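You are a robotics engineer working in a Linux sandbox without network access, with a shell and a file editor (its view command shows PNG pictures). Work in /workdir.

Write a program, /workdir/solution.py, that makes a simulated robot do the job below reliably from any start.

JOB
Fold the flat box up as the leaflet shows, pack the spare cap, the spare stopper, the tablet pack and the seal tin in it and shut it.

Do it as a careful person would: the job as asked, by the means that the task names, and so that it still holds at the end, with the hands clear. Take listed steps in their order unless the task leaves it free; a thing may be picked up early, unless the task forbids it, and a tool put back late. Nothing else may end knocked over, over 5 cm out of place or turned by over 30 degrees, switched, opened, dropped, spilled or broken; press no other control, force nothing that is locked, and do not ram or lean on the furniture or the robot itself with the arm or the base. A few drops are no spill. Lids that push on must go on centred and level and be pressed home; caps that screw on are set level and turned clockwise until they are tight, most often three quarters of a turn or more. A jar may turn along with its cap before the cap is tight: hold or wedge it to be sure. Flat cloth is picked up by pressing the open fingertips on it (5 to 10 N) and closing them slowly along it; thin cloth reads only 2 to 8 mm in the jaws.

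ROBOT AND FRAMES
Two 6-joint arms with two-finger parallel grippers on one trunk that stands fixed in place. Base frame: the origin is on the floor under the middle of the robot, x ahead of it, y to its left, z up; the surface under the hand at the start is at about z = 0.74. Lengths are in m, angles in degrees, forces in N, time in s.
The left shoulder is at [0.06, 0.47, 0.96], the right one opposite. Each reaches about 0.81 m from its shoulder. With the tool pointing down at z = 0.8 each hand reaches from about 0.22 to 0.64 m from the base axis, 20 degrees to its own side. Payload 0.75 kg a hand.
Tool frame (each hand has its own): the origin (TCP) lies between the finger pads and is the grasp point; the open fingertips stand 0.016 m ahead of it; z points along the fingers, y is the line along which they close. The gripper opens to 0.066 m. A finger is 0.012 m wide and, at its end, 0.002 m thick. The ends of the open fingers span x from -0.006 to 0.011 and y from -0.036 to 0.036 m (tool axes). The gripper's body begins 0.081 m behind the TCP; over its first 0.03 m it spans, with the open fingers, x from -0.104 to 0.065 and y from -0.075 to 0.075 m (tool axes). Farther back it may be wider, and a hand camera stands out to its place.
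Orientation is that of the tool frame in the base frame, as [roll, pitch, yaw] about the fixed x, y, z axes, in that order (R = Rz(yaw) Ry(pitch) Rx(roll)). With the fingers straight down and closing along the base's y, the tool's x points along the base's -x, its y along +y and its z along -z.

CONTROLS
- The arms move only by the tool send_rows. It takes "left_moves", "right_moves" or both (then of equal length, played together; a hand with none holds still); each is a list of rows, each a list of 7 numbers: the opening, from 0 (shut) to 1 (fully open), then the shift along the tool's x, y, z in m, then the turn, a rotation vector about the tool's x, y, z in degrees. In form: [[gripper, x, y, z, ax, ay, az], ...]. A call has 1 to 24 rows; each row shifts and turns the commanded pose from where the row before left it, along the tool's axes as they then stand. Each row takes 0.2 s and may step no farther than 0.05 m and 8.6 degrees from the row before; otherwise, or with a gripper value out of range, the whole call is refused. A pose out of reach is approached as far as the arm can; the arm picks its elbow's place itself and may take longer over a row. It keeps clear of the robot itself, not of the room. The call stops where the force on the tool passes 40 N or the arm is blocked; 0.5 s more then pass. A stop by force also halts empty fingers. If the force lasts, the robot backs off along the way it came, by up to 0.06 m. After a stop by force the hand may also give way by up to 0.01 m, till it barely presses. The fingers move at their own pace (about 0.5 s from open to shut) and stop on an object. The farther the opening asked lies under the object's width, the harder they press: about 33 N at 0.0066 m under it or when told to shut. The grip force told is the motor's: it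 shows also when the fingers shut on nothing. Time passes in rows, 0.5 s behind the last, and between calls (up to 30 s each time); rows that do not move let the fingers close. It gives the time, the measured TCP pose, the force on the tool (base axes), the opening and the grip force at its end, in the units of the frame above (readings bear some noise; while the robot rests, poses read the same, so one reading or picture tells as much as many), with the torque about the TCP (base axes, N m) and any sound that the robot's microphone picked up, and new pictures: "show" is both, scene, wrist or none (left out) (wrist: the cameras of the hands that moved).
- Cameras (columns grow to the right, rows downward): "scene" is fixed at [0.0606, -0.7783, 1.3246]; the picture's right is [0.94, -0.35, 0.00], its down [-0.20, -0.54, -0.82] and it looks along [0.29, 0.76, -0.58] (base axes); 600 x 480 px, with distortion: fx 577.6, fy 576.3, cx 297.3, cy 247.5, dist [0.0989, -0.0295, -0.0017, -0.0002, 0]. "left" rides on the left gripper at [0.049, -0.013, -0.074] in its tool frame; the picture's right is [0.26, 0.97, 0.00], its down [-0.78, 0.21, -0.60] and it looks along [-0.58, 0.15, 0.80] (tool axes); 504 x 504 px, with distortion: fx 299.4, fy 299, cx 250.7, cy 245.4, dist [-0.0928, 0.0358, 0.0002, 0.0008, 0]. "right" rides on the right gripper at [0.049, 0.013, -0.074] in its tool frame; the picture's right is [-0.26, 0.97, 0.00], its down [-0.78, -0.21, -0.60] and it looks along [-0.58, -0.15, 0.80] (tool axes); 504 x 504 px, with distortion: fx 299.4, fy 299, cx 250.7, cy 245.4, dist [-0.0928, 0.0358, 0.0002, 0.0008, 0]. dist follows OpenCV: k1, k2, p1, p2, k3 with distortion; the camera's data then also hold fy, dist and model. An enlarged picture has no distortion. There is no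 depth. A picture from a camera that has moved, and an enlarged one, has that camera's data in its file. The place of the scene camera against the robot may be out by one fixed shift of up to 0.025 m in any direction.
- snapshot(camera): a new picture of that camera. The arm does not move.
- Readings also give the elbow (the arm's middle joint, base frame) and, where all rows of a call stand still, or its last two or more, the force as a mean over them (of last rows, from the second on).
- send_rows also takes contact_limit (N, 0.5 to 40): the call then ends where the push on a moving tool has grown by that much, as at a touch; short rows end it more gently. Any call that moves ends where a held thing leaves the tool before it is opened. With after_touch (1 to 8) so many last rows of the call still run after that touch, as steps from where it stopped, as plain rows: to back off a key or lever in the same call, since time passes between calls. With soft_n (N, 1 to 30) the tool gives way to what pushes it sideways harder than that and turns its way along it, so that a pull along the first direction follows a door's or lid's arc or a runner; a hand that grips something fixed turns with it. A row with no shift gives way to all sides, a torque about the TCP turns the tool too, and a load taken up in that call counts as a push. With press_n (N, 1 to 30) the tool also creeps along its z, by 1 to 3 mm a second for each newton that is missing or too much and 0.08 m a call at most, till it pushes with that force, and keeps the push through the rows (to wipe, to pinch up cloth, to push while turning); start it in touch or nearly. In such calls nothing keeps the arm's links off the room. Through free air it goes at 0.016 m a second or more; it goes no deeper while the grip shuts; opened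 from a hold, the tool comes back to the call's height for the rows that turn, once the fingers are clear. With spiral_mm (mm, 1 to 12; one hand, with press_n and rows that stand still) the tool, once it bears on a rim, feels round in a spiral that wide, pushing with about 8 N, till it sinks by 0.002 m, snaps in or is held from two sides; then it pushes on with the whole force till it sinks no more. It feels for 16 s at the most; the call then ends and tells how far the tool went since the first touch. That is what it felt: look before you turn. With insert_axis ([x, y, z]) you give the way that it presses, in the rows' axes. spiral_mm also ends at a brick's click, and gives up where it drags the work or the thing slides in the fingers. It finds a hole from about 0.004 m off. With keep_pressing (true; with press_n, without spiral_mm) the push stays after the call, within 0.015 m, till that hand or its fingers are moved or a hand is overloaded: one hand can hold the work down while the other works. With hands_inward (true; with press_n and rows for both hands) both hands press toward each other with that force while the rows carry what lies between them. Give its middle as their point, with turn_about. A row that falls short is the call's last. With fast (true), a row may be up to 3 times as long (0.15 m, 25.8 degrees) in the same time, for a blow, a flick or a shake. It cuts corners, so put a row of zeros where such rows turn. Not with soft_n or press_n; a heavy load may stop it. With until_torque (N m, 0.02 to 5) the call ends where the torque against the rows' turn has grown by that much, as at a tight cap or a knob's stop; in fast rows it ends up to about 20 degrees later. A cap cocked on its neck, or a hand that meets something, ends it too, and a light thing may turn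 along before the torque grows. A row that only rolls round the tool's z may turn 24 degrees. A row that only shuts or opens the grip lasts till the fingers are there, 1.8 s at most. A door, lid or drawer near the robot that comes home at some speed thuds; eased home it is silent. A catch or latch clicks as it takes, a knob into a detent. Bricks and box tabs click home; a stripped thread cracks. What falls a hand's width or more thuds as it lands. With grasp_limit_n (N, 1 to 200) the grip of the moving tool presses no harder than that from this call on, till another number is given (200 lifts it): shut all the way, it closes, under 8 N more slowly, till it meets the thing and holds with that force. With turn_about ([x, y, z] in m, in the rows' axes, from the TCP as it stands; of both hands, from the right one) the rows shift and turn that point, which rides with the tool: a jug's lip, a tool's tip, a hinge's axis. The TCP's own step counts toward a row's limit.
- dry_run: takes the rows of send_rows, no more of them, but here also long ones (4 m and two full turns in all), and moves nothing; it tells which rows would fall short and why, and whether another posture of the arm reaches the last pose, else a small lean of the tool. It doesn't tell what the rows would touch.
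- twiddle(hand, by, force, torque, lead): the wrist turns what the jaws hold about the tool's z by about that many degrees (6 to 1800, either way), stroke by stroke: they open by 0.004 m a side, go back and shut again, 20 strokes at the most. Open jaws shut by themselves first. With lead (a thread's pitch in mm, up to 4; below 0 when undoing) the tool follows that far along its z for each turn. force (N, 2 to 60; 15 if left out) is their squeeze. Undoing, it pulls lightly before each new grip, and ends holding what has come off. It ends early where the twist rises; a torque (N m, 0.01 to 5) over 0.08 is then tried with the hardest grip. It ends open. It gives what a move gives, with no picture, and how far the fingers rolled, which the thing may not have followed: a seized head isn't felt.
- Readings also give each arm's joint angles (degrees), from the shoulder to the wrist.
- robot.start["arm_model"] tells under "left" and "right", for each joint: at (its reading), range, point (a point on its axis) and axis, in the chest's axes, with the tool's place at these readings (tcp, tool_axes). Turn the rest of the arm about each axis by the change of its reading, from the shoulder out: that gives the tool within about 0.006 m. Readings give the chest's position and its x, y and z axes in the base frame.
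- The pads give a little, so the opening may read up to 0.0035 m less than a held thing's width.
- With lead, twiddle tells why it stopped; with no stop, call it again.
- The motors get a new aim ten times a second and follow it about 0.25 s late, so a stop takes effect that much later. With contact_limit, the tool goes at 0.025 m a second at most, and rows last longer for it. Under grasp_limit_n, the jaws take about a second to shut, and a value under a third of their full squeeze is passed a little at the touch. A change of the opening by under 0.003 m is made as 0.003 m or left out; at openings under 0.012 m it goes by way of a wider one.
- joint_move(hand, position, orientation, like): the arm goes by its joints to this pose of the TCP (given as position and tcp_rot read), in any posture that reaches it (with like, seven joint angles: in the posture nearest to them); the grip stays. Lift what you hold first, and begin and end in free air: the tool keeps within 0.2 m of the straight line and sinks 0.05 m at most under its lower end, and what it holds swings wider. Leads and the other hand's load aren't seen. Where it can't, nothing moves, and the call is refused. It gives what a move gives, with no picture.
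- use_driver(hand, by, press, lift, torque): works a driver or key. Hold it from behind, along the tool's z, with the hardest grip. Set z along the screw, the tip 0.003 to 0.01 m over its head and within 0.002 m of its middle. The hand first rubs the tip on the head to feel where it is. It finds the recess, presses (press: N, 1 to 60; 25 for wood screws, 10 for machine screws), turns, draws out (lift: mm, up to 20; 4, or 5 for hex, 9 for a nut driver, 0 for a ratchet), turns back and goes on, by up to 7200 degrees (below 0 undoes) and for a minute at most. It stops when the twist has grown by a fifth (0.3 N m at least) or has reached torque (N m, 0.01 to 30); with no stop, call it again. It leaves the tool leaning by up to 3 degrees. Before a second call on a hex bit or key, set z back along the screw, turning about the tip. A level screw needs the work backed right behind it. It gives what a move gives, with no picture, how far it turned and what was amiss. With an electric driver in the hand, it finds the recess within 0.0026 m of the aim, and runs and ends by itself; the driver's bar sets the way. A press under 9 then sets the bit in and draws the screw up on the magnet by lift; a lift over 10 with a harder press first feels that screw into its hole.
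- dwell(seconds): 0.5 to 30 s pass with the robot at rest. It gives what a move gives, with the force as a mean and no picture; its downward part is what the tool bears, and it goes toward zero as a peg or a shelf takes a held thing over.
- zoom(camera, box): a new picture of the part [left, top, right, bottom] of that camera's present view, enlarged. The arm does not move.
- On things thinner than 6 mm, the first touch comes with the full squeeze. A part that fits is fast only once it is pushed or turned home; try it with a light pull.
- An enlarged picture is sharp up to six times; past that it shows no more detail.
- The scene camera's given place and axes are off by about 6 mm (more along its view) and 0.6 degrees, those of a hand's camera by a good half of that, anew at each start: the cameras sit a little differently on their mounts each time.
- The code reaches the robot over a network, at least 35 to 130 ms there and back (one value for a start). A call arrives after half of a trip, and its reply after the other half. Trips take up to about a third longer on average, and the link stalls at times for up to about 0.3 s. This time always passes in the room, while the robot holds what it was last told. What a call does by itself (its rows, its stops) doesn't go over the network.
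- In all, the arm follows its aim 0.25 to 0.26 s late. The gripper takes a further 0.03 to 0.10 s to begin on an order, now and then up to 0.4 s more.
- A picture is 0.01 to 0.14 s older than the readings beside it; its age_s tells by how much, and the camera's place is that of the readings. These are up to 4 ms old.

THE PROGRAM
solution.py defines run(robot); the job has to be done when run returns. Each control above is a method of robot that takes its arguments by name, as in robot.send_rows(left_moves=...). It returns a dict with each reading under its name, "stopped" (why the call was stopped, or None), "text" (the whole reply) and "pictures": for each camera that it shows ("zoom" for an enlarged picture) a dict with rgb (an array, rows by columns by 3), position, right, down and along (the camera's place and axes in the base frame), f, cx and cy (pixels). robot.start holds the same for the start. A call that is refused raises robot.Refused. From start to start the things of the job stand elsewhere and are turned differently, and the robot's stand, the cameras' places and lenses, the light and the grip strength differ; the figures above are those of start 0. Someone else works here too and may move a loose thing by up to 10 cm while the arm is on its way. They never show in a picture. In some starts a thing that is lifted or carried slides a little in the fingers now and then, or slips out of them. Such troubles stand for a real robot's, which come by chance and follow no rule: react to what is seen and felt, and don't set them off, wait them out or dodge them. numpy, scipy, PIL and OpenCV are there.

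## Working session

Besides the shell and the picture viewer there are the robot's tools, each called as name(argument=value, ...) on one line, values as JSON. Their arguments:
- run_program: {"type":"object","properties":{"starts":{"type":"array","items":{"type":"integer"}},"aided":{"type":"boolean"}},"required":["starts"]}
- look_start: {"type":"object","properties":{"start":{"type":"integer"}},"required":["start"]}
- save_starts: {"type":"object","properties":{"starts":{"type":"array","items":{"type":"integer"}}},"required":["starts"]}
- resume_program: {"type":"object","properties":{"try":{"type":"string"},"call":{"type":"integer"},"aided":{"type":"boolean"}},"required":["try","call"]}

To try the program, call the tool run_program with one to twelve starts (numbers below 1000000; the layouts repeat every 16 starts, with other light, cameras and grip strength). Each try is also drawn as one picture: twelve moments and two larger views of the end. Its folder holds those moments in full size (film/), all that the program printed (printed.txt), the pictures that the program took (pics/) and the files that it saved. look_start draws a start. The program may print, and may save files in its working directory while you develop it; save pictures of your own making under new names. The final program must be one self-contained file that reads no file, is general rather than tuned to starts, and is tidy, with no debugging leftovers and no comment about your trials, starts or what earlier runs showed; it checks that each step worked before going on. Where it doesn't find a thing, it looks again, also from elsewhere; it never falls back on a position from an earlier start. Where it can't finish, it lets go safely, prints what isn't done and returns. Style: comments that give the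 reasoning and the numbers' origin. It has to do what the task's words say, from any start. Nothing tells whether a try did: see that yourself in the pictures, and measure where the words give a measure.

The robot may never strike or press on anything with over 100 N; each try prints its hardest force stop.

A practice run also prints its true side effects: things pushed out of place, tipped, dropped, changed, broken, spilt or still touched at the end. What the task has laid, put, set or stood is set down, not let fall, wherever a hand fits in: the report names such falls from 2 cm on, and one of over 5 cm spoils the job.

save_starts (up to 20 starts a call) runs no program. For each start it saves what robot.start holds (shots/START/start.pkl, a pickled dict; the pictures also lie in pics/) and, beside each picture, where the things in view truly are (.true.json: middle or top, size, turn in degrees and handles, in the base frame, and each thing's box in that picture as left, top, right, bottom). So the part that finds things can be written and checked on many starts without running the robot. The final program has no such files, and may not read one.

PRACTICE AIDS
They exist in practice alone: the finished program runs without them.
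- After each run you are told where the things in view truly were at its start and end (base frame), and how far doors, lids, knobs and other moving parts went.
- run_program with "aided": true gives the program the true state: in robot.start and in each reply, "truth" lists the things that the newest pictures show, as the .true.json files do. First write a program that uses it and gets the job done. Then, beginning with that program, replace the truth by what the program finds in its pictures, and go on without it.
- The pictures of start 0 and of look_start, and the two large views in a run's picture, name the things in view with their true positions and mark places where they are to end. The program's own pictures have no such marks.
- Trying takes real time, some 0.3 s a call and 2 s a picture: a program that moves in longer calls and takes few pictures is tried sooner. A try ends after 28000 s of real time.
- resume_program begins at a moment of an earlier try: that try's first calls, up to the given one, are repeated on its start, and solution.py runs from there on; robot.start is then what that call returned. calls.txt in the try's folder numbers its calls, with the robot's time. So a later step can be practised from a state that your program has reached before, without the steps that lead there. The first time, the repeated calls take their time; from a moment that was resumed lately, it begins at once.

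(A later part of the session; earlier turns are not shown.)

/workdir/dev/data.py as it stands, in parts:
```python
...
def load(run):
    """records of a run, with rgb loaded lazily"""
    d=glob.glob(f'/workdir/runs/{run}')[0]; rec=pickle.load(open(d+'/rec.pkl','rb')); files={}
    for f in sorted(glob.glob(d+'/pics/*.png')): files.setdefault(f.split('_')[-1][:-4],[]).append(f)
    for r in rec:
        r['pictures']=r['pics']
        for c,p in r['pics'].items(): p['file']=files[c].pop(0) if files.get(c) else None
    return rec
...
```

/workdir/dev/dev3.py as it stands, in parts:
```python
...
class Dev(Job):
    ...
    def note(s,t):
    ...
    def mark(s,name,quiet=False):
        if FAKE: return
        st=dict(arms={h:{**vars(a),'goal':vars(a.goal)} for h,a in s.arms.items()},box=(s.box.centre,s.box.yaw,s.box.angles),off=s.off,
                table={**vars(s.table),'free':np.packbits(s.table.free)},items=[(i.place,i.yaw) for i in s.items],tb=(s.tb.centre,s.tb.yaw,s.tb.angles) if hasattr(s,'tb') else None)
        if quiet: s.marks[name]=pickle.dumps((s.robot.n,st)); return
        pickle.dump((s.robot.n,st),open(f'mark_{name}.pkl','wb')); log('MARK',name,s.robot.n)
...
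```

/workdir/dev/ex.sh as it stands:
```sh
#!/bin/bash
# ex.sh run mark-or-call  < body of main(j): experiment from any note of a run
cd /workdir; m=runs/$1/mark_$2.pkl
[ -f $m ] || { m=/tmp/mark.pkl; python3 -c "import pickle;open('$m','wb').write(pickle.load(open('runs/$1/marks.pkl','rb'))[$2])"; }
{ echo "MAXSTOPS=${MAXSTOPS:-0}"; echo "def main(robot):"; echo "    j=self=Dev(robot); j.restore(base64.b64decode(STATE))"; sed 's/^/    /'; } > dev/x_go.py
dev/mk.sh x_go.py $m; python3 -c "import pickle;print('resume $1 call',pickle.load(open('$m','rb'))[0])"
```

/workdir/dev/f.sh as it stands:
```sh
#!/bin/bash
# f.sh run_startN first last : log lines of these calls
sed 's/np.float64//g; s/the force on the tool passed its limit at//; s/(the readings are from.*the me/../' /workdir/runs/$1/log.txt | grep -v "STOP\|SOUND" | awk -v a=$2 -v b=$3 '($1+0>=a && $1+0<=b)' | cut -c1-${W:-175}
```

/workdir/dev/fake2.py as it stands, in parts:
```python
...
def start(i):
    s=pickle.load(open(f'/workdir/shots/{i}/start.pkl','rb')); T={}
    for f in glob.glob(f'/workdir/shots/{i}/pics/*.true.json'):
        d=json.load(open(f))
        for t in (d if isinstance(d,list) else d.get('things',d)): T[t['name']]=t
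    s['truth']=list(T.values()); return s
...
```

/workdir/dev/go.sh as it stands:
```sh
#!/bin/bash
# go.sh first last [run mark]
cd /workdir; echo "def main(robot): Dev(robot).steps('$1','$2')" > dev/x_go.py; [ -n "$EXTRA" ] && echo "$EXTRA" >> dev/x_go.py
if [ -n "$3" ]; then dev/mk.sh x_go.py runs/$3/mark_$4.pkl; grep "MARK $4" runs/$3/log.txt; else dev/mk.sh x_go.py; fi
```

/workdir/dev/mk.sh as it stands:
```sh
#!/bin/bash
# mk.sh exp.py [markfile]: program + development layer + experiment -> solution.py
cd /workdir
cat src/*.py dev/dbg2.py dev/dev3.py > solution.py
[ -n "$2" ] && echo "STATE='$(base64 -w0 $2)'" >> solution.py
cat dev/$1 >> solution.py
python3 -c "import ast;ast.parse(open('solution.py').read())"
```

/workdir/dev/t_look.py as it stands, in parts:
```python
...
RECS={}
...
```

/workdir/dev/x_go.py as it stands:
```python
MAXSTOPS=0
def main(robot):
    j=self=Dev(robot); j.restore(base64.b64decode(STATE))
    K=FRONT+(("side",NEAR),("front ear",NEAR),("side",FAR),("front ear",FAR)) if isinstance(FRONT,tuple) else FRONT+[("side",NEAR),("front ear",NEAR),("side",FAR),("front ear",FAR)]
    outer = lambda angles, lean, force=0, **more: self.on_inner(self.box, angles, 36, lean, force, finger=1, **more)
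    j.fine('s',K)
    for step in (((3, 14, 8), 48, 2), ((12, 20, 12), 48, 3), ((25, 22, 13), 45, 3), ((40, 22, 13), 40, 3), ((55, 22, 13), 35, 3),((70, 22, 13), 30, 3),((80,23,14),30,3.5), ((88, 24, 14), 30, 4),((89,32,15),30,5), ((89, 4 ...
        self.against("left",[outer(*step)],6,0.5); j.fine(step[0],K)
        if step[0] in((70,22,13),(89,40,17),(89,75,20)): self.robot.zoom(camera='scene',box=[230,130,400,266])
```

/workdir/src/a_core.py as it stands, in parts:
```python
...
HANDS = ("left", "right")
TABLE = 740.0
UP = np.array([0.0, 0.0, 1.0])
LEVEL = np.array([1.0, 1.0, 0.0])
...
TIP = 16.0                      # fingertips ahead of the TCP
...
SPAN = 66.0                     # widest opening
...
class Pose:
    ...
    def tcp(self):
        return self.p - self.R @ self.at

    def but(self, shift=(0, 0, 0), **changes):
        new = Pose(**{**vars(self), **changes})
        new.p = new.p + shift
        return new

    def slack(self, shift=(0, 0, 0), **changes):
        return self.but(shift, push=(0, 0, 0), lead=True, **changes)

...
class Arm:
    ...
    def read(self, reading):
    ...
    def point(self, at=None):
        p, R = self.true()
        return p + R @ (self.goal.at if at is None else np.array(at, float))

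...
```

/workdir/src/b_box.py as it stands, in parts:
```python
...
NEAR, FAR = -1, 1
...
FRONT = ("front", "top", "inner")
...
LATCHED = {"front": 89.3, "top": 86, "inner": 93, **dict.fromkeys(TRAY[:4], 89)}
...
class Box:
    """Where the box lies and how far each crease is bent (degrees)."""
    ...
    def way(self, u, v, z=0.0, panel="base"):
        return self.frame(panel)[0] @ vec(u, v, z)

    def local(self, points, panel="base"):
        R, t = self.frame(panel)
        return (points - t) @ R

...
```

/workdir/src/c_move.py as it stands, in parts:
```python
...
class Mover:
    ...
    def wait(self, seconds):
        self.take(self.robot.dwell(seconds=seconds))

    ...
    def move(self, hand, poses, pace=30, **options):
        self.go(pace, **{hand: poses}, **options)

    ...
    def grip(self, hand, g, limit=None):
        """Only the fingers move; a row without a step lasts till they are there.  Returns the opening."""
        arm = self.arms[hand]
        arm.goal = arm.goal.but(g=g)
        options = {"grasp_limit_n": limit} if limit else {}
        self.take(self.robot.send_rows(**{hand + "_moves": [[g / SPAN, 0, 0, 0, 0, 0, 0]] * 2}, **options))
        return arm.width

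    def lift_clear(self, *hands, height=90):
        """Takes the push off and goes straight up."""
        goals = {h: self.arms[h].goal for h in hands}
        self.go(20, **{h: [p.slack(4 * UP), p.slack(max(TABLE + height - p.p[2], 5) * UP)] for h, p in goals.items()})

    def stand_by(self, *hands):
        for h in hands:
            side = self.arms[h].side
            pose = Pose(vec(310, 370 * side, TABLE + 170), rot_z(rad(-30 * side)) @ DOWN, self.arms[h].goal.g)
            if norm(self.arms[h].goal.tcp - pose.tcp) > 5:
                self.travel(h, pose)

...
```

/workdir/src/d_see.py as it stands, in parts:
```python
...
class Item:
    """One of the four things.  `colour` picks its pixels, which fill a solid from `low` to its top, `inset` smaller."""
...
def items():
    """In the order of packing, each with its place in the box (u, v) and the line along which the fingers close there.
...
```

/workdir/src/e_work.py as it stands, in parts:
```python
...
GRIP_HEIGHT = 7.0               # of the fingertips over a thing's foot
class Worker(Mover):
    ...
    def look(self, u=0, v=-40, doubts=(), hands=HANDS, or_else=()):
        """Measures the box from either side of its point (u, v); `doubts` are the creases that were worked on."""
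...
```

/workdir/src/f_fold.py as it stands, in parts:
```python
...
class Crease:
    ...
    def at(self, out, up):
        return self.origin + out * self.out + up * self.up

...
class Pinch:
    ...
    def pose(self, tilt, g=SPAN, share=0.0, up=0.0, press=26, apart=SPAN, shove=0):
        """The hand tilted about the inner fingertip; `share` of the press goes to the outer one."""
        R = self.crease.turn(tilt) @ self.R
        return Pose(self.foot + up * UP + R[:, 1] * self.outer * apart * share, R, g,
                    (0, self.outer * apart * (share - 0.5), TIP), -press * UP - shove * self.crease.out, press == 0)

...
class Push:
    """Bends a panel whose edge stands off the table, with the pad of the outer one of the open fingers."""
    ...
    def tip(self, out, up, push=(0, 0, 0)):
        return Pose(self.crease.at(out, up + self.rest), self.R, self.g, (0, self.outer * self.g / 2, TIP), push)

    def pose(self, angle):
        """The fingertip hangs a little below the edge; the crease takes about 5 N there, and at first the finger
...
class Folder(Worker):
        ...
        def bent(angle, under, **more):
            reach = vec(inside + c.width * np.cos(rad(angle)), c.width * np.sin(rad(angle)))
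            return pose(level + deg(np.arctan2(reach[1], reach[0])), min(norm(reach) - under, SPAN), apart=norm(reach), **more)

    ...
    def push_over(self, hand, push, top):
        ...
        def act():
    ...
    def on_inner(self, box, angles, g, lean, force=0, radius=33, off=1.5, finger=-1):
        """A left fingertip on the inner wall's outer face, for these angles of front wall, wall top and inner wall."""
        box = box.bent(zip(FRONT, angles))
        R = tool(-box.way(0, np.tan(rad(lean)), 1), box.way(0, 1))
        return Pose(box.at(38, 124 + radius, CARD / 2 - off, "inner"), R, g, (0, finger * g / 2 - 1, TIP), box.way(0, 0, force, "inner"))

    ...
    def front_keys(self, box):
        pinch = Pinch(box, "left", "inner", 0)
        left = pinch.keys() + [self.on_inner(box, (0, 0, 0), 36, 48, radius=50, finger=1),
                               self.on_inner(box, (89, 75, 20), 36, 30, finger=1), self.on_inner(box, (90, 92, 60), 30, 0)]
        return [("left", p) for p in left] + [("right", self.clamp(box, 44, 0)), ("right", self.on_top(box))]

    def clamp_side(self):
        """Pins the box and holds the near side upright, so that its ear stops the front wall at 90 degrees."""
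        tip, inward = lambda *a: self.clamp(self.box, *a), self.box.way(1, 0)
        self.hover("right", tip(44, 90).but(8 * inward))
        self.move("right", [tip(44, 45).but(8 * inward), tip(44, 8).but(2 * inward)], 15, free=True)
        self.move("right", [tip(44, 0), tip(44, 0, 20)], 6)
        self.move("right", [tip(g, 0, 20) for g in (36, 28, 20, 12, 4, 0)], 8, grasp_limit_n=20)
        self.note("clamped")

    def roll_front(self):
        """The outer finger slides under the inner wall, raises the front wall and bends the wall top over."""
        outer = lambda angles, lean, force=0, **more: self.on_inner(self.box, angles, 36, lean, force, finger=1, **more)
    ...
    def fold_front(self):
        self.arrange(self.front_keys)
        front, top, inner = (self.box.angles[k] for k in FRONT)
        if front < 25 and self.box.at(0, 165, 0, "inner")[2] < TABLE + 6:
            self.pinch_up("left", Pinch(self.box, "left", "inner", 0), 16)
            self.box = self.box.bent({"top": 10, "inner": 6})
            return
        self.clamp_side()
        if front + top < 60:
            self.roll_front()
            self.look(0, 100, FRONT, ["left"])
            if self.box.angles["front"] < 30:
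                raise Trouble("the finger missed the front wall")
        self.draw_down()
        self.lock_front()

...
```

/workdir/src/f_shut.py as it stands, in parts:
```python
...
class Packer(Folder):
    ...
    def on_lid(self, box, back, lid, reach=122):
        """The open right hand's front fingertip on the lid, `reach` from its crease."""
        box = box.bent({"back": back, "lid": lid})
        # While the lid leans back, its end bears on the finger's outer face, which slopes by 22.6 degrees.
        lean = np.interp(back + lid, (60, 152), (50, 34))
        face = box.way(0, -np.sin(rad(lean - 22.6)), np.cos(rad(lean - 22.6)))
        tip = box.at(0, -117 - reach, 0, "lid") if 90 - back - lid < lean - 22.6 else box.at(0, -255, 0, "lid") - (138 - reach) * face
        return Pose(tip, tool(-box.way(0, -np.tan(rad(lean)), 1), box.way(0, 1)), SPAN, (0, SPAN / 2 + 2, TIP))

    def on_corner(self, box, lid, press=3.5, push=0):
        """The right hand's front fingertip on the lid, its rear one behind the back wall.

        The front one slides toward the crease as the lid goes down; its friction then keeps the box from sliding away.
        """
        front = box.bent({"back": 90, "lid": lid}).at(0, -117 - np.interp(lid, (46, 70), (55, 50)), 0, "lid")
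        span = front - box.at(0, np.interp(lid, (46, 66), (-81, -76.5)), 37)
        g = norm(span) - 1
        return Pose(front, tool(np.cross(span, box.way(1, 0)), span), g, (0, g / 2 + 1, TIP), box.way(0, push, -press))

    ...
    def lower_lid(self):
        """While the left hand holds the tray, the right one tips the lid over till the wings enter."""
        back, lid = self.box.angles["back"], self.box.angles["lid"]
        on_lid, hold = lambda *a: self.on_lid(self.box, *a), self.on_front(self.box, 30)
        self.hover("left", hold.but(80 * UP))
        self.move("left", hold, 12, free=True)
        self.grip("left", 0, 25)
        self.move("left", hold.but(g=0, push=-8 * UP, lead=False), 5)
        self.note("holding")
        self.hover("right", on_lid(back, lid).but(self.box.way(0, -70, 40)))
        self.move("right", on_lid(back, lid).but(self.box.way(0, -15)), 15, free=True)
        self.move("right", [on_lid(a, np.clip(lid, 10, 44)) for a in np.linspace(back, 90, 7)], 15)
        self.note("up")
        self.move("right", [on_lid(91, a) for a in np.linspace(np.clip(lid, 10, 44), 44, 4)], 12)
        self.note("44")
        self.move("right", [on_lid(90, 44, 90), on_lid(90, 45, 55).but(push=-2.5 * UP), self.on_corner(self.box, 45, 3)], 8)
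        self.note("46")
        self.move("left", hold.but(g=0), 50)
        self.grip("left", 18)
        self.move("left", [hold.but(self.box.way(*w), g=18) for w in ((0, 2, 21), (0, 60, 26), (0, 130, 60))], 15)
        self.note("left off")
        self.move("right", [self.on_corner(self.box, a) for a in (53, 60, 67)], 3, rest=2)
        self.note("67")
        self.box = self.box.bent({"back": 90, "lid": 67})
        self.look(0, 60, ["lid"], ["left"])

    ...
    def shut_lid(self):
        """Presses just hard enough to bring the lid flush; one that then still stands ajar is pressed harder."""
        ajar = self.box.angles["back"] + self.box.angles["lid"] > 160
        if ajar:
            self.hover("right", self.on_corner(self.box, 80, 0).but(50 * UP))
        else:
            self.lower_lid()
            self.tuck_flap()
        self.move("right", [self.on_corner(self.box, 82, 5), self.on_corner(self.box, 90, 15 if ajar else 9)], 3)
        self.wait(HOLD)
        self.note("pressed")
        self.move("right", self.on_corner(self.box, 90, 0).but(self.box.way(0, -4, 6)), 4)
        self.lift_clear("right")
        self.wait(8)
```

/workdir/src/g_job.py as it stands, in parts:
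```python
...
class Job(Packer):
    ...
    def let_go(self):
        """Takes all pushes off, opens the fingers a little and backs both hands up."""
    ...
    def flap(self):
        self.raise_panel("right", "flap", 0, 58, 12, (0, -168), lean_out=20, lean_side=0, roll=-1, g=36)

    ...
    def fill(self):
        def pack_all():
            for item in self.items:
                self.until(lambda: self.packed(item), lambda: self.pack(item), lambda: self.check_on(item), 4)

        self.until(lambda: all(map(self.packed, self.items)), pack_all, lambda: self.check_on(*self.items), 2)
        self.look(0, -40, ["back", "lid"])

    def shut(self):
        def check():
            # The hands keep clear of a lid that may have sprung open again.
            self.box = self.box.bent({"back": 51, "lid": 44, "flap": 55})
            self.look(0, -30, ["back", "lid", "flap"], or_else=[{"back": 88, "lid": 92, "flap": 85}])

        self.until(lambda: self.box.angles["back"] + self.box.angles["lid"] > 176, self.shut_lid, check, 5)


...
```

View /tmp/m.png

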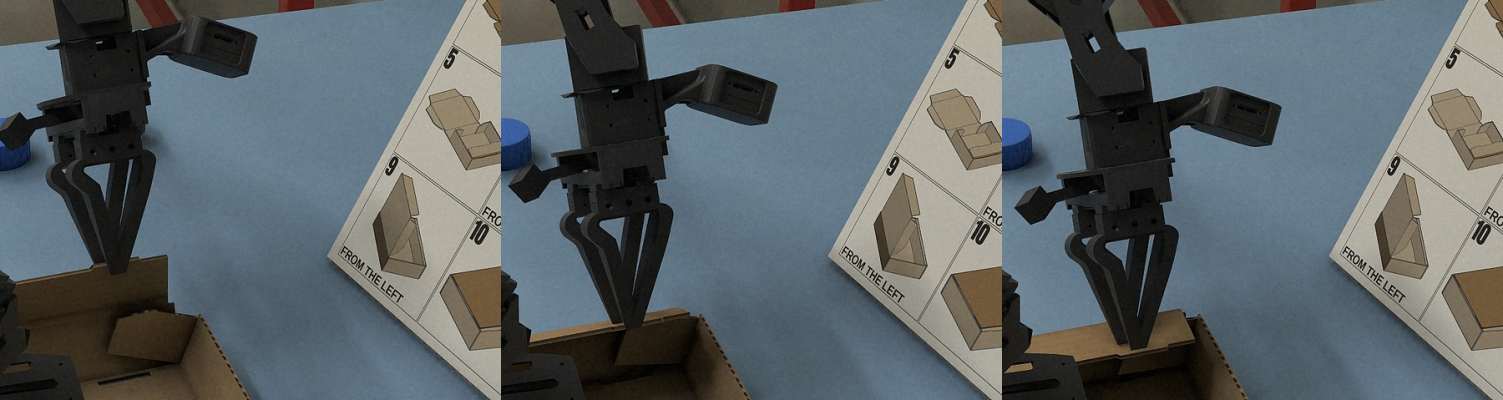

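```bash
cd /workdir
python3 - <<'E'
import re
def sub(f,a,b):
    s=open(f).read(); assert s.count(a)==1,(f,a,s.count(a)); open(f,'w').write(s.replace(a,b))
F='src/f_fold.py'
sub(F,'''        self.move("right", [tip(g, 0, 20) for g in (36, 28, 20, 12, 4, 0)], 8, grasp_limit_n=20)
        self.note("clamped")
''','''        self.move("right", [tip(g, 0, 20) for g in (36, 28, 20, 12, 4, 0)], 8, grasp_limit_n=20)
        # Shutting draws the box some millimetres along; the side is now where the fingers are.
        self.box = Box(self.box.centre - inward * (-91 - self.box.local(self.arms["right"].point())[0]), self.box.yaw, self.box.angles)
        self.note("clamped")
''')
sub(F,'''        if front + top < 60:
            self.roll_front()
''','''        if front + top < 60:
            # Folding the ears lets the sides sag; the far ear then stands so high that the wall top would land on it.
            self.push_over("left", Push(self.box, "left", ("side", FAR), 10), 90)
            self.roll_front()
''')
sub(F,'''                               self.on_inner(box, (89, 75, 20), 36, 30, finger=1), self.on_inner(box, (90, 92, 60), 30, 0)]''',
'''                               self.on_inner(box, (89, 75, 20), 36, 30, finger=1), self.on_inner(box, (90, 92, 60), 30, 0),
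                               Push(box, "left", ("side", FAR), 10).pose(60)]''')
E
sed -n 75,110p src/b_box.py
dev/ex.sh 069_start2 309 <<'E'
self.fold_front(); self.look(0, 90, FRONT, or_else=[LATCHED])
E
```

```text
    def __init__(self, centre, yaw, angles=()):
        self.centre, self.yaw = vec(centre[0], centre[1], TABLE), float(yaw)
        self.angles = {**dict.fromkeys(CREASES, 0.0), **dict(angles)}
        self.frames = {"base": (rot_z(rad(self.yaw)), self.centre)}

    @property
    def latched(self):
        """A front wall that is not locked springs back to about 52, 42 and 65 degrees."""
        return self.angles["front"] > 70 and self.angles["top"] + self.angles["inner"] > 150

    def bent(self, angles):
        return Box(self.centre, self.yaw, {**self.angles, **dict(angles)})

    def changed(self, d):
        """The box after a change of x, y, yaw and the creases' angles."""
        return Box(self.centre[:2] + d[:2], self.yaw + d[2], {**self.angles, **{k: self.angles[k] + a for k, a in zip(HINGES, d[3:])}})

    def frame(self, panel="base"):
        """(R, t) that takes the flat blank's points of this panel to the robot's base frame."""
        if panel not in self.frames:
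            parent, out, distance = CREASES[panel]
            R, t = self.frame(parent)
            hinge = vec(out[0] * distance, out[1] * distance, CARD / 2)
            turn = expm(rad(self.angles[panel]) * vec(out[1], -out[0], 0))
            self.frames[panel] = R @ turn, t + R @ (hinge - turn @ hinge)
        return self.frames[panel]

    def at(self, u, v, z=0.0, panel="base"):
        R, t = self.frame(panel)
        return t + R @ vec(u, v, z)

    def way(self, u, v, z=0.0, panel="base"):
        return self.frame(panel)[0] @ vec(u, v, z)

    def local(self, points, panel="base"):
resume 069_start2 call 309
```

resume_program(try="069_start2", call=309, aided=true)

```text
start 2: the program ran to its end; ended at 813 s after 38 calls; force stops 0; side effects: sp box front is still touched; sp box inner is still touched; picture: runs/071_start2/film.png
truly, at the start (base frame, m): flat box middle [0.455, 0.042, 0.741], turned -169.0 degrees; spare cap middle [0.489, 0.28, 0.752], turned -178.0 degrees; flat box inside top [0.455, 0.04, 0.743], turned -169.0 degrees; spare stopper middle [0.581, 0.38, 0.753], turned -18.0 degrees; tablet pack middle [0.332, -0.269, 0.75], turned 61.0 degrees; seal tin middle [0.508, -0.318, 0.749], turned -157.0 degrees; flat box right back ear middle [0.363, -0.074, 0.741], turned to 0.0 degrees (shut 90.0, open 0.0); flat box right lid wing middle [0.391, -0.164, 0.741], turned to 0.0 degrees (shut 90.0, open 0.0); flat box right front ear middle [0.324, 0.116, 0.741], turned to -0.0 degrees (shut 90.0, open 0.0); flat box right side middle [0.344, 0.02, 0.741], turned to 0.0 degrees (shut 90.0, open 0.0); flat box back wall middle [0.473, -0.052, 0.741], turned to -0.0 degrees (shut 90.0, open 0.0); flat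 box wall top middle [0.431, 0.16, 0.741], turned to -0.0 degrees (shut 90.0, open 0.0); flat box front wall middle [0.436, 0.136, 0.741], turned to -0.0 degrees (shut 90.0, open 0.0); flat box lid middle [0.491, -0.141, 0.741], turned to 0.0 degrees (shut 90.0, open 0.0); flat box inner wall middle [0.426, 0.184, 0.741], turned to 0.0 degrees (shut 90.0, open 0.0); flat box lid flap middle [0.508, -0.225, 0.741], turned to 0.0 degrees (shut 90.0, open 0.0)
truly, at the end (base frame, m): flat box middle [0.419, 0.046, 0.742], turned -177.0 degrees; spare cap middle [0.435, 0.437, 0.752], turned -148.0 degrees; flat box inside top [0.419, 0.044, 0.743], turned -177.0 degrees; seal tin middle [0.507, -0.429, 0.749], turned -171.0 degrees; flat box right front ear middle [0.35, 0.113, 0.764], turned to 89.4 degrees (shut 90.0, open 0.0); flat box inner wall middle [0.416, 0.109, 0.767], turned to 98.7 degrees (shut 90.0, open 0.0); flat box wall top middle [0.415, 0.118, 0.786], turned to 65.3 degrees (shut 90.0, open 0.0); flat box front wall middle [0.415, 0.121, 0.763], turned to 88.6 degrees (shut 90.0, open 0.0); flat box right side middle [0.326, 0.041, 0.763], turned to 87.5 degrees (shut 90.0, open 0.0); flat box left side middle [0.511, 0.051, 0.763], turned to 87.5 degrees (shut 90.0, open 0.0); flat box right back ear middle [0.354, -0.028, 0.764], turned to 89.5 degrees (shut 90.0, open 0.0); flat box left back ear middle [0.491, -0.023, 0.764], turned to 84.9 degrees (shut 90.0, open 0.0); flat box back wall middle [0.424, -0.05, 0.742], turned to -0.1 degrees (shut 90.0, open 0.0); flat box lid middle [0.428, -0.14, 0.742], turned to 0.1 degrees (shut 90.0, open 0.0); flat box right lid wing middle [0.325, -0.148, 0.742], turned to 0.2 degrees (shut 90.0,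 open 0.0); flat box left lid wing middle [0.532, -0.138, 0.742], turned to 0.1 degrees (shut 90.0, open 0.0)
truly, parts that move: flat box right back ear turns from 90 (shut) to 0 (open) degrees: 0 at the start, -0.4 to 155.1 on the way, 89.5 at the end; flat box right lid wing turns from 90 (shut) to 0 (open) degrees: 0 at the start, 0 to 0.2 on the way, 0.2 at the end; flat box right front ear turns from 90 (shut) to 0 (open) degrees: -0 at the start, -0.5 to 152.3 on the way, 89.4 at the end; flat box right side turns from 90 (shut) to 0 (open) degrees: 0 at the start, 0 to 134.4 on the way, 87.5 at the end; flat box back wall turns from 90 (shut) to 0 (open) degrees: -0 at the start, -0.1 to 0.5 on the way, -0.1 at the end; flat box wall top turns from 90 (shut) to 0 (open) degrees: -0 at the start, -0 to 65.5 on the way, 65.3 at the end; flat box front wall turns from 90 (shut) to 0 (open) degrees: -0 at the start, -0.1 to 91.2 on the way, 88.6 at the end; flat box lid turns from 90 (shut) to 0 (open) degrees: 0 at the start, 0 to 0.1 on the way, 0.1 at the end
```

```bash
cd /workdir; W=190 dev/f.sh 071_start2 0 999; tail -3 runs/071_start2/log.txt | cut -c1-200
```

```text
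313 clamped | inner=14 sideN=92 frontEN=88 backEN=90 sideF=70 frontEF=87 backEF=85 | d -0,-3 0 | r -91,-15,5 e -10,-3,0 F -11,-15,25 w2
317 edge | sideF=85 | d 1,-1 0 | l 97,5,30 e -10,-5,-3 F 12,-7,-4 w66 r -90,-14,5 e -9,-2,0 F -10,-9,23 w2
319 held | sideF=92 | d 1,3 2 tilt 2 | l 92,10,35 e -1,0,-0 F 16,-9,-4 w66 r -90,-12,5 e -9,0,0 F -10,-7,21 w2
324 under | sideF=78 | d 2,3 2 | l 40,159,3 e 2,1,-1 F -7,2,4 w36 r -89,-12,5 e -9,0,0 F -2,-1,21 w2
327 rolled | front=91 top=30 inner=76 frontEN=90 sideF=80 frontEF=94 | d 2,3 1 | l 41,40,43 e 3,5,-2 F -6,6,6 w35 r -89,-11,5 e -8,1,0 F -3,-3,22 w2
331 LOOK [419.3  38.1] 2.7 front=48 top=35(14) inner=11(40) sideN=71(92)
334 hooked | top=20 inner=90 frontEN=104 | d -0,2 0 | l 42,40,39 e 4,2,10 F -14,12,21 w44 r -90,-11,4 e -8,1,-0 F -3,-0,18 w2
335 (89, 92, 45) | top=22 inner=96 frontEN=100 | d -0,2 0 | l 42,42,35 e 4,-2,13 F -8,6,17 w37 r -90,-11,4 e -8,1,-0 F 0,5,21 w2
336 (90, 92, 60) | top=25 inner=102 sideF=82 frontEF=92 | d -0,2 0 | l 42,46,30 e 4,-5,14 F 4,-5,18 w32 r -90,-11,4 e -8,1,-0 F 1,4,22 w2
337 pinched | top=28 inner=107 | d 1,2 0 | l 42,63,26 e 4,-6,9 F 6,-6,12 w29 r -90,-11,4 e -8,1,-0 F -0,2,20 w2
344 ('pressed', 0) | top=38 inner=124 sideN=87 frontEN=90 sideF=87 frontEF=90 | d 6,4 1 | l 46,73,21 e 8,4,4 F 6,-2,7 w16 r -60,69,49 e 0,0,0 F 0,-0,26 w0
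346 ('opened', 0) | top=51 inner=110 | d 5,4 0 | l 41,71,19 e 3,2,2 F -4,6,4 w18 r -60,68,48 e 0,-1,-1 F 0,2,27 w0
344 ('pressed', 0) | top=38 inner=124 sideN=87 frontEN=90 sideF=87 frontEF=90 | d 6,4 1 | l 46,73,21 e 8,4,4 F 6,-2,7 w16 r -60,69,49 e 0,0,0 F 0,-0,26 w0
346 ('opened', 0) | top=51 inner=110 | d 5,4 0 | l 41,71,19 e 3,2,2 F -4,6,4 w18 r -60,68,48 e 0,-1,-1 F 0,2,27 w0
   STOP 347 stopped in row 2 (left hand): the held thing left the tool; the commanded pose is now the measured one
```

```bash
cd /workdir
cat > dev/sub.py <<'E'
def sub(f,a,b):
    f='/workdir/src/'+f+'.py'; s=open(f).read(); assert s.count(a)==1,(f,a,s.count(a)); open(f,'w').write(s.replace(a,b))
E
cd dev; python3 - <<'E'
from sub import sub
F='f_fold'
sub(F,'''        # Shutting draws the box some millimetres along; the side is now where the fingers are.
        self.box = Box(self.box.centre - inward * (-91 - self.box.local(self.arms["right"].point())[0]), self.box.yaw, self.box.angles)
''','')
sub(F,'''            # Folding the ears lets the sides sag; the far ear then stands so high that the wall top would land on it.
            self.push_over("left", Push(self.box, "left", ("side", FAR), 10), 90)
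''','')
sub(F,''', 30, 0),
                               Push(box, "left", ("side", FAR), 10).pose(60)]''',''', 30, 0)]''')
sub(F,'self.peak = 48 if','self.peak = 43 if')
sub(F,'''presses on the wall top till both tabs click.  A tab that stands on the rim of its slot is eased and pinched again."""''',
'''presses on the wall top till both tabs click.  If an ear is caught under the wall top, or a tab stands on the rim
        of its slot, each round of easing, pinching and pressing works it a little farther."""''')
sub(F,'''        for force, squeeze in ((28, 0), (30, 14), (32, 20), (33, 14)):
            if squeeze:
                self.move("right", press(8), 6, rest=2)
                self.move("right", press(20), 6)
                self.grip("left", 0, squeeze)
            self.move("right", press(force), 6, rest=3)
            self.note(("pressed", self.clicks))
''','''        for turn, force in enumerate((28, 30, 32, 32, 32, 32, 32, 32)):
            if turn:
                self.move("right", press(8), 6, rest=2)
                self.move("right", press(20), 6)
                self.grip("left", 0, 22 if gaping or turn % 3 == 2 else 14)
            self.move("right", press(force), 6, rest=3)
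            # Both walls with an ear between them are 10 mm thick.
            gaping = self.arms["left"].width > 13
            self.note(("pressed", self.clicks))
''')
G='g_job'
sub(G,'''                act()
            except Trouble as trouble:
                self.note(("trouble", str(trouble)[:150]))
                self.let_go()
            check()
''','''                act()
                check()
            except Trouble as trouble:
                self.note(("trouble", str(trouble)[:150]))
                self.let_go()
                check()
''')
sub(G,'''        """Takes all pushes off, opens the fingers a little and backs both hands up."""
        self.loaded = False
        for hand, arm in self.arms.items():
            try:
                self.move(hand, arm.goal.slack(g=min(arm.width + 12, SPAN)), 50, rest=2)
                self.lift_clear(hand, height=120)
            except Trouble:
                continue
''','''        """Sets down what is carried, takes all pushes off, opens the fingers a little and gets both hands out of the way."""
        loaded, self.loaded = self.loaded, False
        for hand, arm in self.arms.items():
            if loaded and arm.goal.g == 0 and arm.width > 25:
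                with suppress(Trouble):
                    self.move(hand, arm.goal.but((TABLE + GRIP_HEIGHT - arm.point((0, 0, TIP))[2]) * UP), 5, contact_limit=12)
            with suppress(Trouble):
                self.move(hand, arm.goal.slack(g=min(arm.width + 12, SPAN)), 50, rest=2)
                self.lift_clear(hand, height=120)
        for hand in sorted(HANDS, key=lambda h: -self.arms[h].goal.tcp[2]):
            with suppress(Trouble):
                self.stand_by(hand)
''')
sub(G,'''self.box.at(*item.spot)) * LEVEL) < 9''','''self.box.at(*item.spot)) * LEVEL) < 11''')
D='d_see'
sub(D,'''    The places leave 10 mm between the things, and room at the walls for the fingers, the wings and the flap.
    """
    return [Item("tablet pack", 75, 42, 20, lambda p: (p.greenness > 0.25) & (p.warmth < 0.8), (-38, -29), 90),
            Item("seal tin", 50, 50, 19, lambda p: (p.greenness > 0.22) & (p.warmth > 1.3), (40, -28), 0, low=19, inset=5.5),
            Item("spare cap", 50, 50, 24, lambda p: (p.warmth < -0.3) & (np.abs(p.greenness) < 0.25), (-36, 26), 0),
''','''    The wings come down 80 mm either side of the middle.  The places leave 15 mm to them and at least 10 mm between the
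    things; the low tin lies where a finger later holds the front wall.
    """
    return [Item("tablet pack", 75, 42, 20, lambda p: (p.greenness > 0.25) & (p.warmth < 0.8), (-26, -31), 90),
            Item("seal tin", 50, 50, 19, lambda p: (p.greenness > 0.22) & (p.warmth > 1.3), (-37, 26), 0, low=19, inset=5.5),
            Item("spare cap", 50, 50, 24, lambda p: (p.warmth < -0.3) & (np.abs(p.greenness) < 0.25), (39, 26), 0),
''')
sub(D,'(36, 28), 0, low=23','(46, -31), 90, low=23')
sub('e_work','''        self.move(hand, pose.but(4 * UP), 12)
        self.move(hand, pose.but(push=-2 * UP), 4, rest=1)
''','''        # Just over the other things, what the soft arm is off by is made up for.
        self.move(hand, pose.but(32 * UP), 12, rest=1)
        aim = pose.but(0.8 * (pose.p - self.arms[hand].point()) * LEVEL)
        self.move(hand, [aim.but(28 * UP), aim.but(4 * UP)], 12)
        self.move(hand, aim.but(push=-2 * UP), 4, rest=1)
''')
sub('e_work','[pose.but(up * UP, g=g) for up in (10, 75)]','[aim.but(up * UP, g=g) for up in (10, 75)]')
E
cd ..; head -30 src/a_core.py
```

```text
import re
from itertools import product

import cv2
import numpy as np
from scipy.ndimage import gaussian_filter1d, map_coordinates, minimum_filter1d
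from scipy.optimize import least_squares
from scipy.spatial.transform import Rotation

# --------------------------------------------------------------------------------------------------
# Small geometry.  Lengths are in mm throughout, except in the robot's own calls.
# --------------------------------------------------------------------------------------------------
HANDS = ("left", "right")
TABLE = 740.0
UP = np.array([0.0, 0.0, 1.0])
LEVEL = np.array([1.0, 1.0, 0.0])
DOWN = np.diag([-1.0, 1.0, -1.0])
rad, deg, norm = np.radians, np.degrees, np.linalg.norm


def vec(*a):
    return np.array(a, float)


def unit(v):
    return v / (norm(v, axis=-1, keepdims=True) + 1e-12)


def bearing(degrees):
    return vec(np.cos(rad(degrees)), np.sin(rad(degrees)), 0)
```

```bash
cd /workdir; sed -i 's/^import re$/import re\nfrom contextlib import suppress/' src/a_core.py; cd dev; python3 - <<'E'
from sub import sub
sub('f_fold','''self.box, self.clicks = self.box.bent(zip(FRONT, (89, 80, 95))), 0''','''self.box, self.clicks, gaping = self.box.bent(zip(FRONT, (89, 80, 95))), 0, False''')
E
cat t_look.py t_over.py; cd ..; dev/go.sh survey shut; sed -n 150,216p src/d_see.py
```

```text
"""t_look.py run-glob [n...]: tracker on recorded looks; env WRONG=1 starts from the previous look"""
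from data import *
import time
from multiprocessing import Pool
def cases(pattern,ns):
    for d in sorted(glob.glob(f'/workdir/runs/{pattern}/looks.pkl')):
        run=d.split('/')[-2]; L=pickle.load(open(d,'rb'))
        for i,l in enumerate(L):
            if not ns or l['n'] in ns: yield run,l,L[max(i-1,0)]
RECS={}
def pictures(run,l):
    if run not in RECS: RECS[run]=load(run)
    r=RECS[run][l['call']]; P=[]; st=pickle.load(open('/workdir/shots/0/start.pkl','rb'))
    for h in r['pics']:
        a=Arm(h,st); a.errors=l['errors'][h]
        if 'mount' in l: a.mount,a.shoulder=l['mount'][h]
        else:
            r0=load('050_'+run.split('_')[1])[0]; a=Arm(h,r0); a.errors=l['errors'][h]
        a.read(r); s=shot(r,h); P.append(Picture(a,s)); P[-1].rgb=s['rgb']
    return P
def one(c):
    run,l,prev=c; P=pictures(run,l); T=Box(*l['true']); G=Box(*l['guess']); t0=time.time()
    if os.environ.get('WRONG'): G=G.bent({k:prev['true'][2][k] for k in l['doubts']}).changed(vec(9,-8,3))
    b=locate(P,[G]+[Box(*g) for g in l.get('guesses',[0])[1:]],l['doubts'],l.get('reach',15)); ims=[overlay(p,p.rgb,b or T) for p in P]
    if b is None: return f"{run} {l['n']} NONE",ims,1
    bad={k:b.angles[k]-T.angles[k] for k in HINGES if abs(b.angles[k]-T.angles[k])>(4 if k in l['doubts'] else 5)}; off=norm(b.centre-T.centre)>3.5 or abs(b.yaw-T.yaw)>1.3
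    return f"{run} {l['n']} {time.time()-t0:.0f}s {(b.centre-T.centre)[:2]} {b.yaw-T.yaw:.1f} "+' '.join(f'{short(k)}={b.angles[k]:.0f}({T.angles[k]:.0f})' for k in HINGES if k in bad or k in l['doubts']),ims,bool(bad) or off
if __name__=='__main__':
    ns=[int(x) for x in sys.argv[2:]]; cv2.setNumThreads(1)
    R=Pool(2).map(one,list(cases(sys.argv[1],ns)))
    for t,_,bad in R:
        if bad or ns or os.environ.get('ALL'): print(t)
    print(len(R),'looks',sum(r[2] for r in R),'off')
    ims=[im for _,I,bad in R if bad or ns for im in I][:8]
    if ims: sheet(ims,4 if len(ims)>2 else 2,400 if len(ims)>2 else 700)
"""t_over.py run n: TRUE box drawn over the look's pictures, enlarged"""
from t_look import *
ims=[]
for run,l,_ in cases(sys.argv[1],[int(x) for x in sys.argv[2:]]):
    T=Box(*l['true'])
    P=pictures(run,l); T=refine(P,T,np.r_[3,3,1,np.zeros(14)],WOBBLE,(4,3))[0]
    for p in P:
        u=p.pixels(np.vstack(solids(T))).clip(0,503); a,b=(u.min(0)*3-20).clip(0).astype(int),(u.max(0)*3+20).astype(int)
        ims.append(overlay(p,p.rgb,T,3)[a[1]:b[1],a[0]:b[0]])
sheet(ims,2,760)
    """The flat blank is a target of known shape: each picture of it tells where the camera truly was."""

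    def __init__(self, arms, pictures):
        self.arms, self.sightings = arms, []
        self.first = self.blank = self.find_blank(pictures)
        self.sizes = np.r_[ERROR_SIZES, ERROR_SIZES, 40, 40, 8]
        self.state, self.covariance = np.zeros(37), np.eye(37)

    @staticmethod
    def find_blank(pictures):
        """Slides the blank's outline, at all turns, over what the pictures show on the table."""
        evidence, found = np.float32(sum(picture.evidence() for picture in pictures)), []
        for yaw in range(-180, 180, 5):
            template = np.zeros((221, 221), np.float32)
            for corners in solids(Box((0, 0), yaw)):
                cv2.fillConvexPoly(template, cv2.convexHull(np.int32(corners[:, 1::-1] / CELL + 110.5)), 1)
            score = cv2.filter2D(evidence, -1, template, borderType=cv2.BORDER_CONSTANT)
            found.append((score.max(), GRID.reshape(-1, 3)[score.argmax()], yaw))
        score, centre, yaw = max(found, key=lambda f: f[0] * (1 if abs(f[2]) < 90 else 0.9))
        if score < 0.4 * template.sum():
            raise Trouble("the flat box is not to be seen")
        return Box(centre, yaw)

    def unpack(self, state):
        x = state * self.sizes
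        return dict(zip(HANDS, (x[:17], x[17:34]))), self.first.changed(x[34:])

    def misfit(self, state, sightings):
        """For each sighting, the twist from the camera as it was seen (in the blank's frame) to the camera as modelled."""
        errors, blank = self.unpack(state)
        R, t = blank.frame()
        twists = []
        for arm, q, eye, axes, _ in sightings:
            place, turned = arm.camera(q, errors[arm.name])
            twists.append(np.r_[place - t - R @ eye, logm(turned @ (R @ axes).T)])
        return twists

    def sighting(self, picture, weight=None):
        return picture.arm, picture.q, self.blank.local(picture.eye), self.blank.frame()[0].T @ picture.axes, weight

    def doubt(self, picture):
        """The covariance of the picture's camera against the blank, as things stand."""
        sighting = [self.sighting(picture)]
        J = np.array([self.misfit(self.state + 0.01 * d, sighting)[0] for d in np.eye(37)]).T / 0.01
        return J @ self.covariance @ J.T + WOBBLE

    def add(self, picture):
        """Takes in a picture; returns whether the blank was found in it."""
        picture.eye, picture.axes = picture.arm.camera(picture.q)
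        doubt, evidence, parts = self.doubt(picture), picture.evidence(), solids(self.blank)
        if deg(np.sqrt(np.trace(doubt[3:, 3:]))) > 1:
            picture.move(search(lambda twist: (evidence * picture.shadow(parts, twist)).sum(), 2 * doubt))
        _, information, _, fits = refine([picture], self.blank, np.zeros(17), 4 * doubt, (20, 14, 10, 6, 4, 3))
        if fits.sum() < 40 or fits.mean() < 0.8:
            return False
        covariance = np.linalg.inv(information[17:, 17:] / 4 + np.linalg.inv(100 * doubt)) + WOBBLE
        self.sightings.append(self.sighting(picture, np.linalg.cholesky(np.linalg.inv(covariance)).T))
        fit = least_squares(lambda state: np.concatenate(
            [state] + [s[4] @ twist for s, twist in zip(self.sightings, self.misfit(state, self.sightings))]),
            self.state, loss="soft_l1", f_scale=2.5, max_nfev=8)
        self.state, self.covariance = fit.x, np.linalg.inv(fit.jac.T @ fit.jac)
        errors, self.blank = self.unpack(self.state)
        for hand, arm in self.arms.items():
            arm.errors = errors[hand]
        return True
```

```bash
cd /workdir/dev; python3 - <<'E'
s=open('t_look.py').read()
s=s.replace('''    r=RECS[run][l['call']]; P=[]; st=pickle.load(open('/workdir/shots/0/start.pkl','rb'))
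    for h in r['pics']:
''','''    R=RECS[run]; r=R[l['call']]; P=[]; st=pickle.load(open('/workdir/shots/0/start.pkl','rb')); todo=[(r,h) for h in r['pics']]
    for r2 in R[max(l['call']-6,0):l['call']][::-1]:
        if r2['pics']:
            if len(todo)==1 and list(r2['pics'])!=[todo[0][1]]: todo.append((r2,list(r2['pics'])[0]))
            break
    for r,h in todo:
''')
open('t_look.py','w').write(s)
E
grep -n LOOK ../runs/069_start2/log.txt | tail -9 | cut -c1-150; python3 t_look.py 069_start2 679
```

```text
143:679 LOOK [405.9  73.2] 1.2 back=58(67) lid=63(44) flap=79(62) wingN=105(98)
150:695 LOOK [407.   74.7] 1.8 lid=60 flap=79(61) wingN=105(98)
158:712 LOOK [404.9  90.3] 3.6 back=77(52) lid=56(47) flap=84(49) wingN=105(98)
165:728 LOOK [402.7  92.9] 3.8 back=90(7) lid=85(133) flap=84(99) backEN=89(147) wingN=105(130) backEF=85(147) wingF=100(130) POSE OFF [-2.5  6.9] 0.1
168:738 LOOK [403.4  82.8] 3.8 back=22 lid=108(86) flap=66(62) wingN=105(98) backEF=85(140)
175:756 LOOK [404.1  86. ] 4.4 back=90(19) lid=125(129) backEN=89(165) wingN=105(112) backEF=85(165) wingF=100(112) POSE OFF [-0.1  3. ] -0.4
178:765 LOOK [406.4  77.4] 3.5 back=30(24) lid=104(86) flap=63 backEN=89(155) wingN=105(98) backEF=85(152) POSE OFF [ 0.2 -3.6] -0.2
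185:781 LOOK [406.9  81.9] 3.8 back=90(20) lid=126(129) backEN=89(168) backEF=85(167) wingF=100(108) POSE OFF [-1.3  5. ] 0.1
188:790 LOOK [413.2  67.8] 0.1 back=31(24) lid=105(86) flap=63 backEN=89(103) wingN=105(98) backEF=85(157)
069_start2 679 2s [ 0.8 -0.7] -0.6 back=58(67) lid=63(44) flap=79(62) wingN=105(98)
1 looks 1 off
```

View /tmp/m.png

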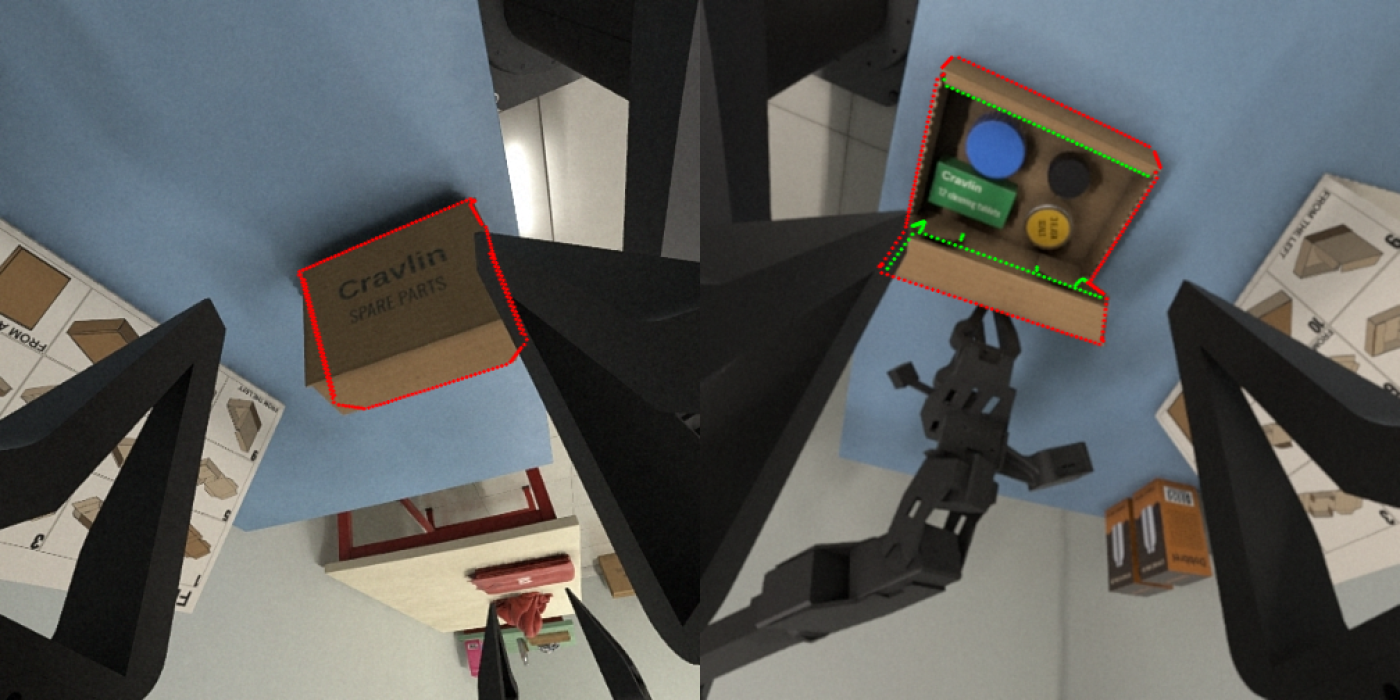

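```bash
cd /workdir/dev; python3 - <<'E'
from sub import sub
F='f_shut'
sub(F,'''        # While the lid leans back, its end bears on the finger's outer face, which slopes by 22.6 degrees.
        lean = np.interp(back + lid, (60, 152), (50, 34))
''','''        # Near the crease the hand leans less, which lifts the rear finger over it.
        lean = np.interp(back + lid, (60, 152), (50, 34)) - 0.25 * max(100 - reach, 0)
        # While the lid leans back, its end bears on the finger's outer face, which slopes by 22.6 degrees.
''')
sub(F,'''press=3.5, push=0):
        """The right hand's front fingertip on the lid, its rear one behind the back wall.
''','''press=3.5, push=0, behind=0):
        """The right hand's front fingertip on the lid, its rear one behind the back wall.
''')
sub(F,'''at(0, -117 - np.interp(lid, (46, 70), (55, 50)), 0, "lid")
        span = front - box.at(0, np.interp(lid, (46, 66), (-81, -76.5)), 37)''','''at(0, behind - 117 - np.interp(lid, (46, 70), (55, 50)), 0, "lid")
        span = front - box.at(0, np.interp(lid, (46, 66), (-81, -76.5)) - behind, 37)''')
sub(F,'''        self.move("right", [on_lid(90, 44, 90), on_lid(90, 45, 55).but(push=-2.5 * UP), self.on_corner(self.box, 45, 3)], 8)
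''','''        self.move("right", [on_lid(90, 44, 90), on_lid(90, 45, 50).but(push=-2.5 * UP)] + [
            self.on_corner(self.box, 45, 3, behind=b) for b in (9, 0)], 8)
''')
sub(F,'''        self.move("right", self.on_corner(self.box, 90, 0).but(self.box.way(0, -4, 6)), 4)
        self.lift_clear("right")
        self.wait(8)
''','''        # The hand leaves backward: a lid that springs open again then does not catch on it.
        off = self.on_corner(self.box, 90, 0)
        self.move("right", off.but(self.box.way(0, -4, 6)), 4)
        self.move("right", [off.but(self.box.way(0, -v, z)) for v, z in ((45, 25), (140, 60))], 12)
        self.wait(8)

    def check_lid(self):
        # Till it is seen to be shut, the hands keep clear of where the lid would spring to.
        self.box = self.box.bent({"back": 51, "lid": 44, "flap": 55})
        self.look(0, -30, ["back", "lid", "flap"], or_else=[{"back": 88, "lid": 92, "flap": 85}])
''')
sub('g_job','''        def check():
            # The hands keep clear of a lid that may have sprung open again.
            self.box = self.box.bent({"back": 51, "lid": 44, "flap": 55})
            self.look(0, -30, ["back", "lid", "flap"], or_else=[{"back": 88, "lid": 92, "flap": 85}])

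''','')
sub('g_job','self.shut_lid, check, 5)','self.shut_lid, self.check_lid, 5)')
E
cd ..; MAXSTOPS=6 dev/ex.sh 069_start2 back <<'E'
self.fill(); self.mark('fill')
self.lower_lid()
off = self.on_corner(self.box, 67, 0)
self.move("right", [off.but(self.box.way(0, -v, z)) for v, z in ((4,6),(45, 15), (140, 40))], 12)
self.wait(8); self.check_lid(); self.mark('sprung')
self.shut()
E
```

```text
resume 069_start2 call 578
```

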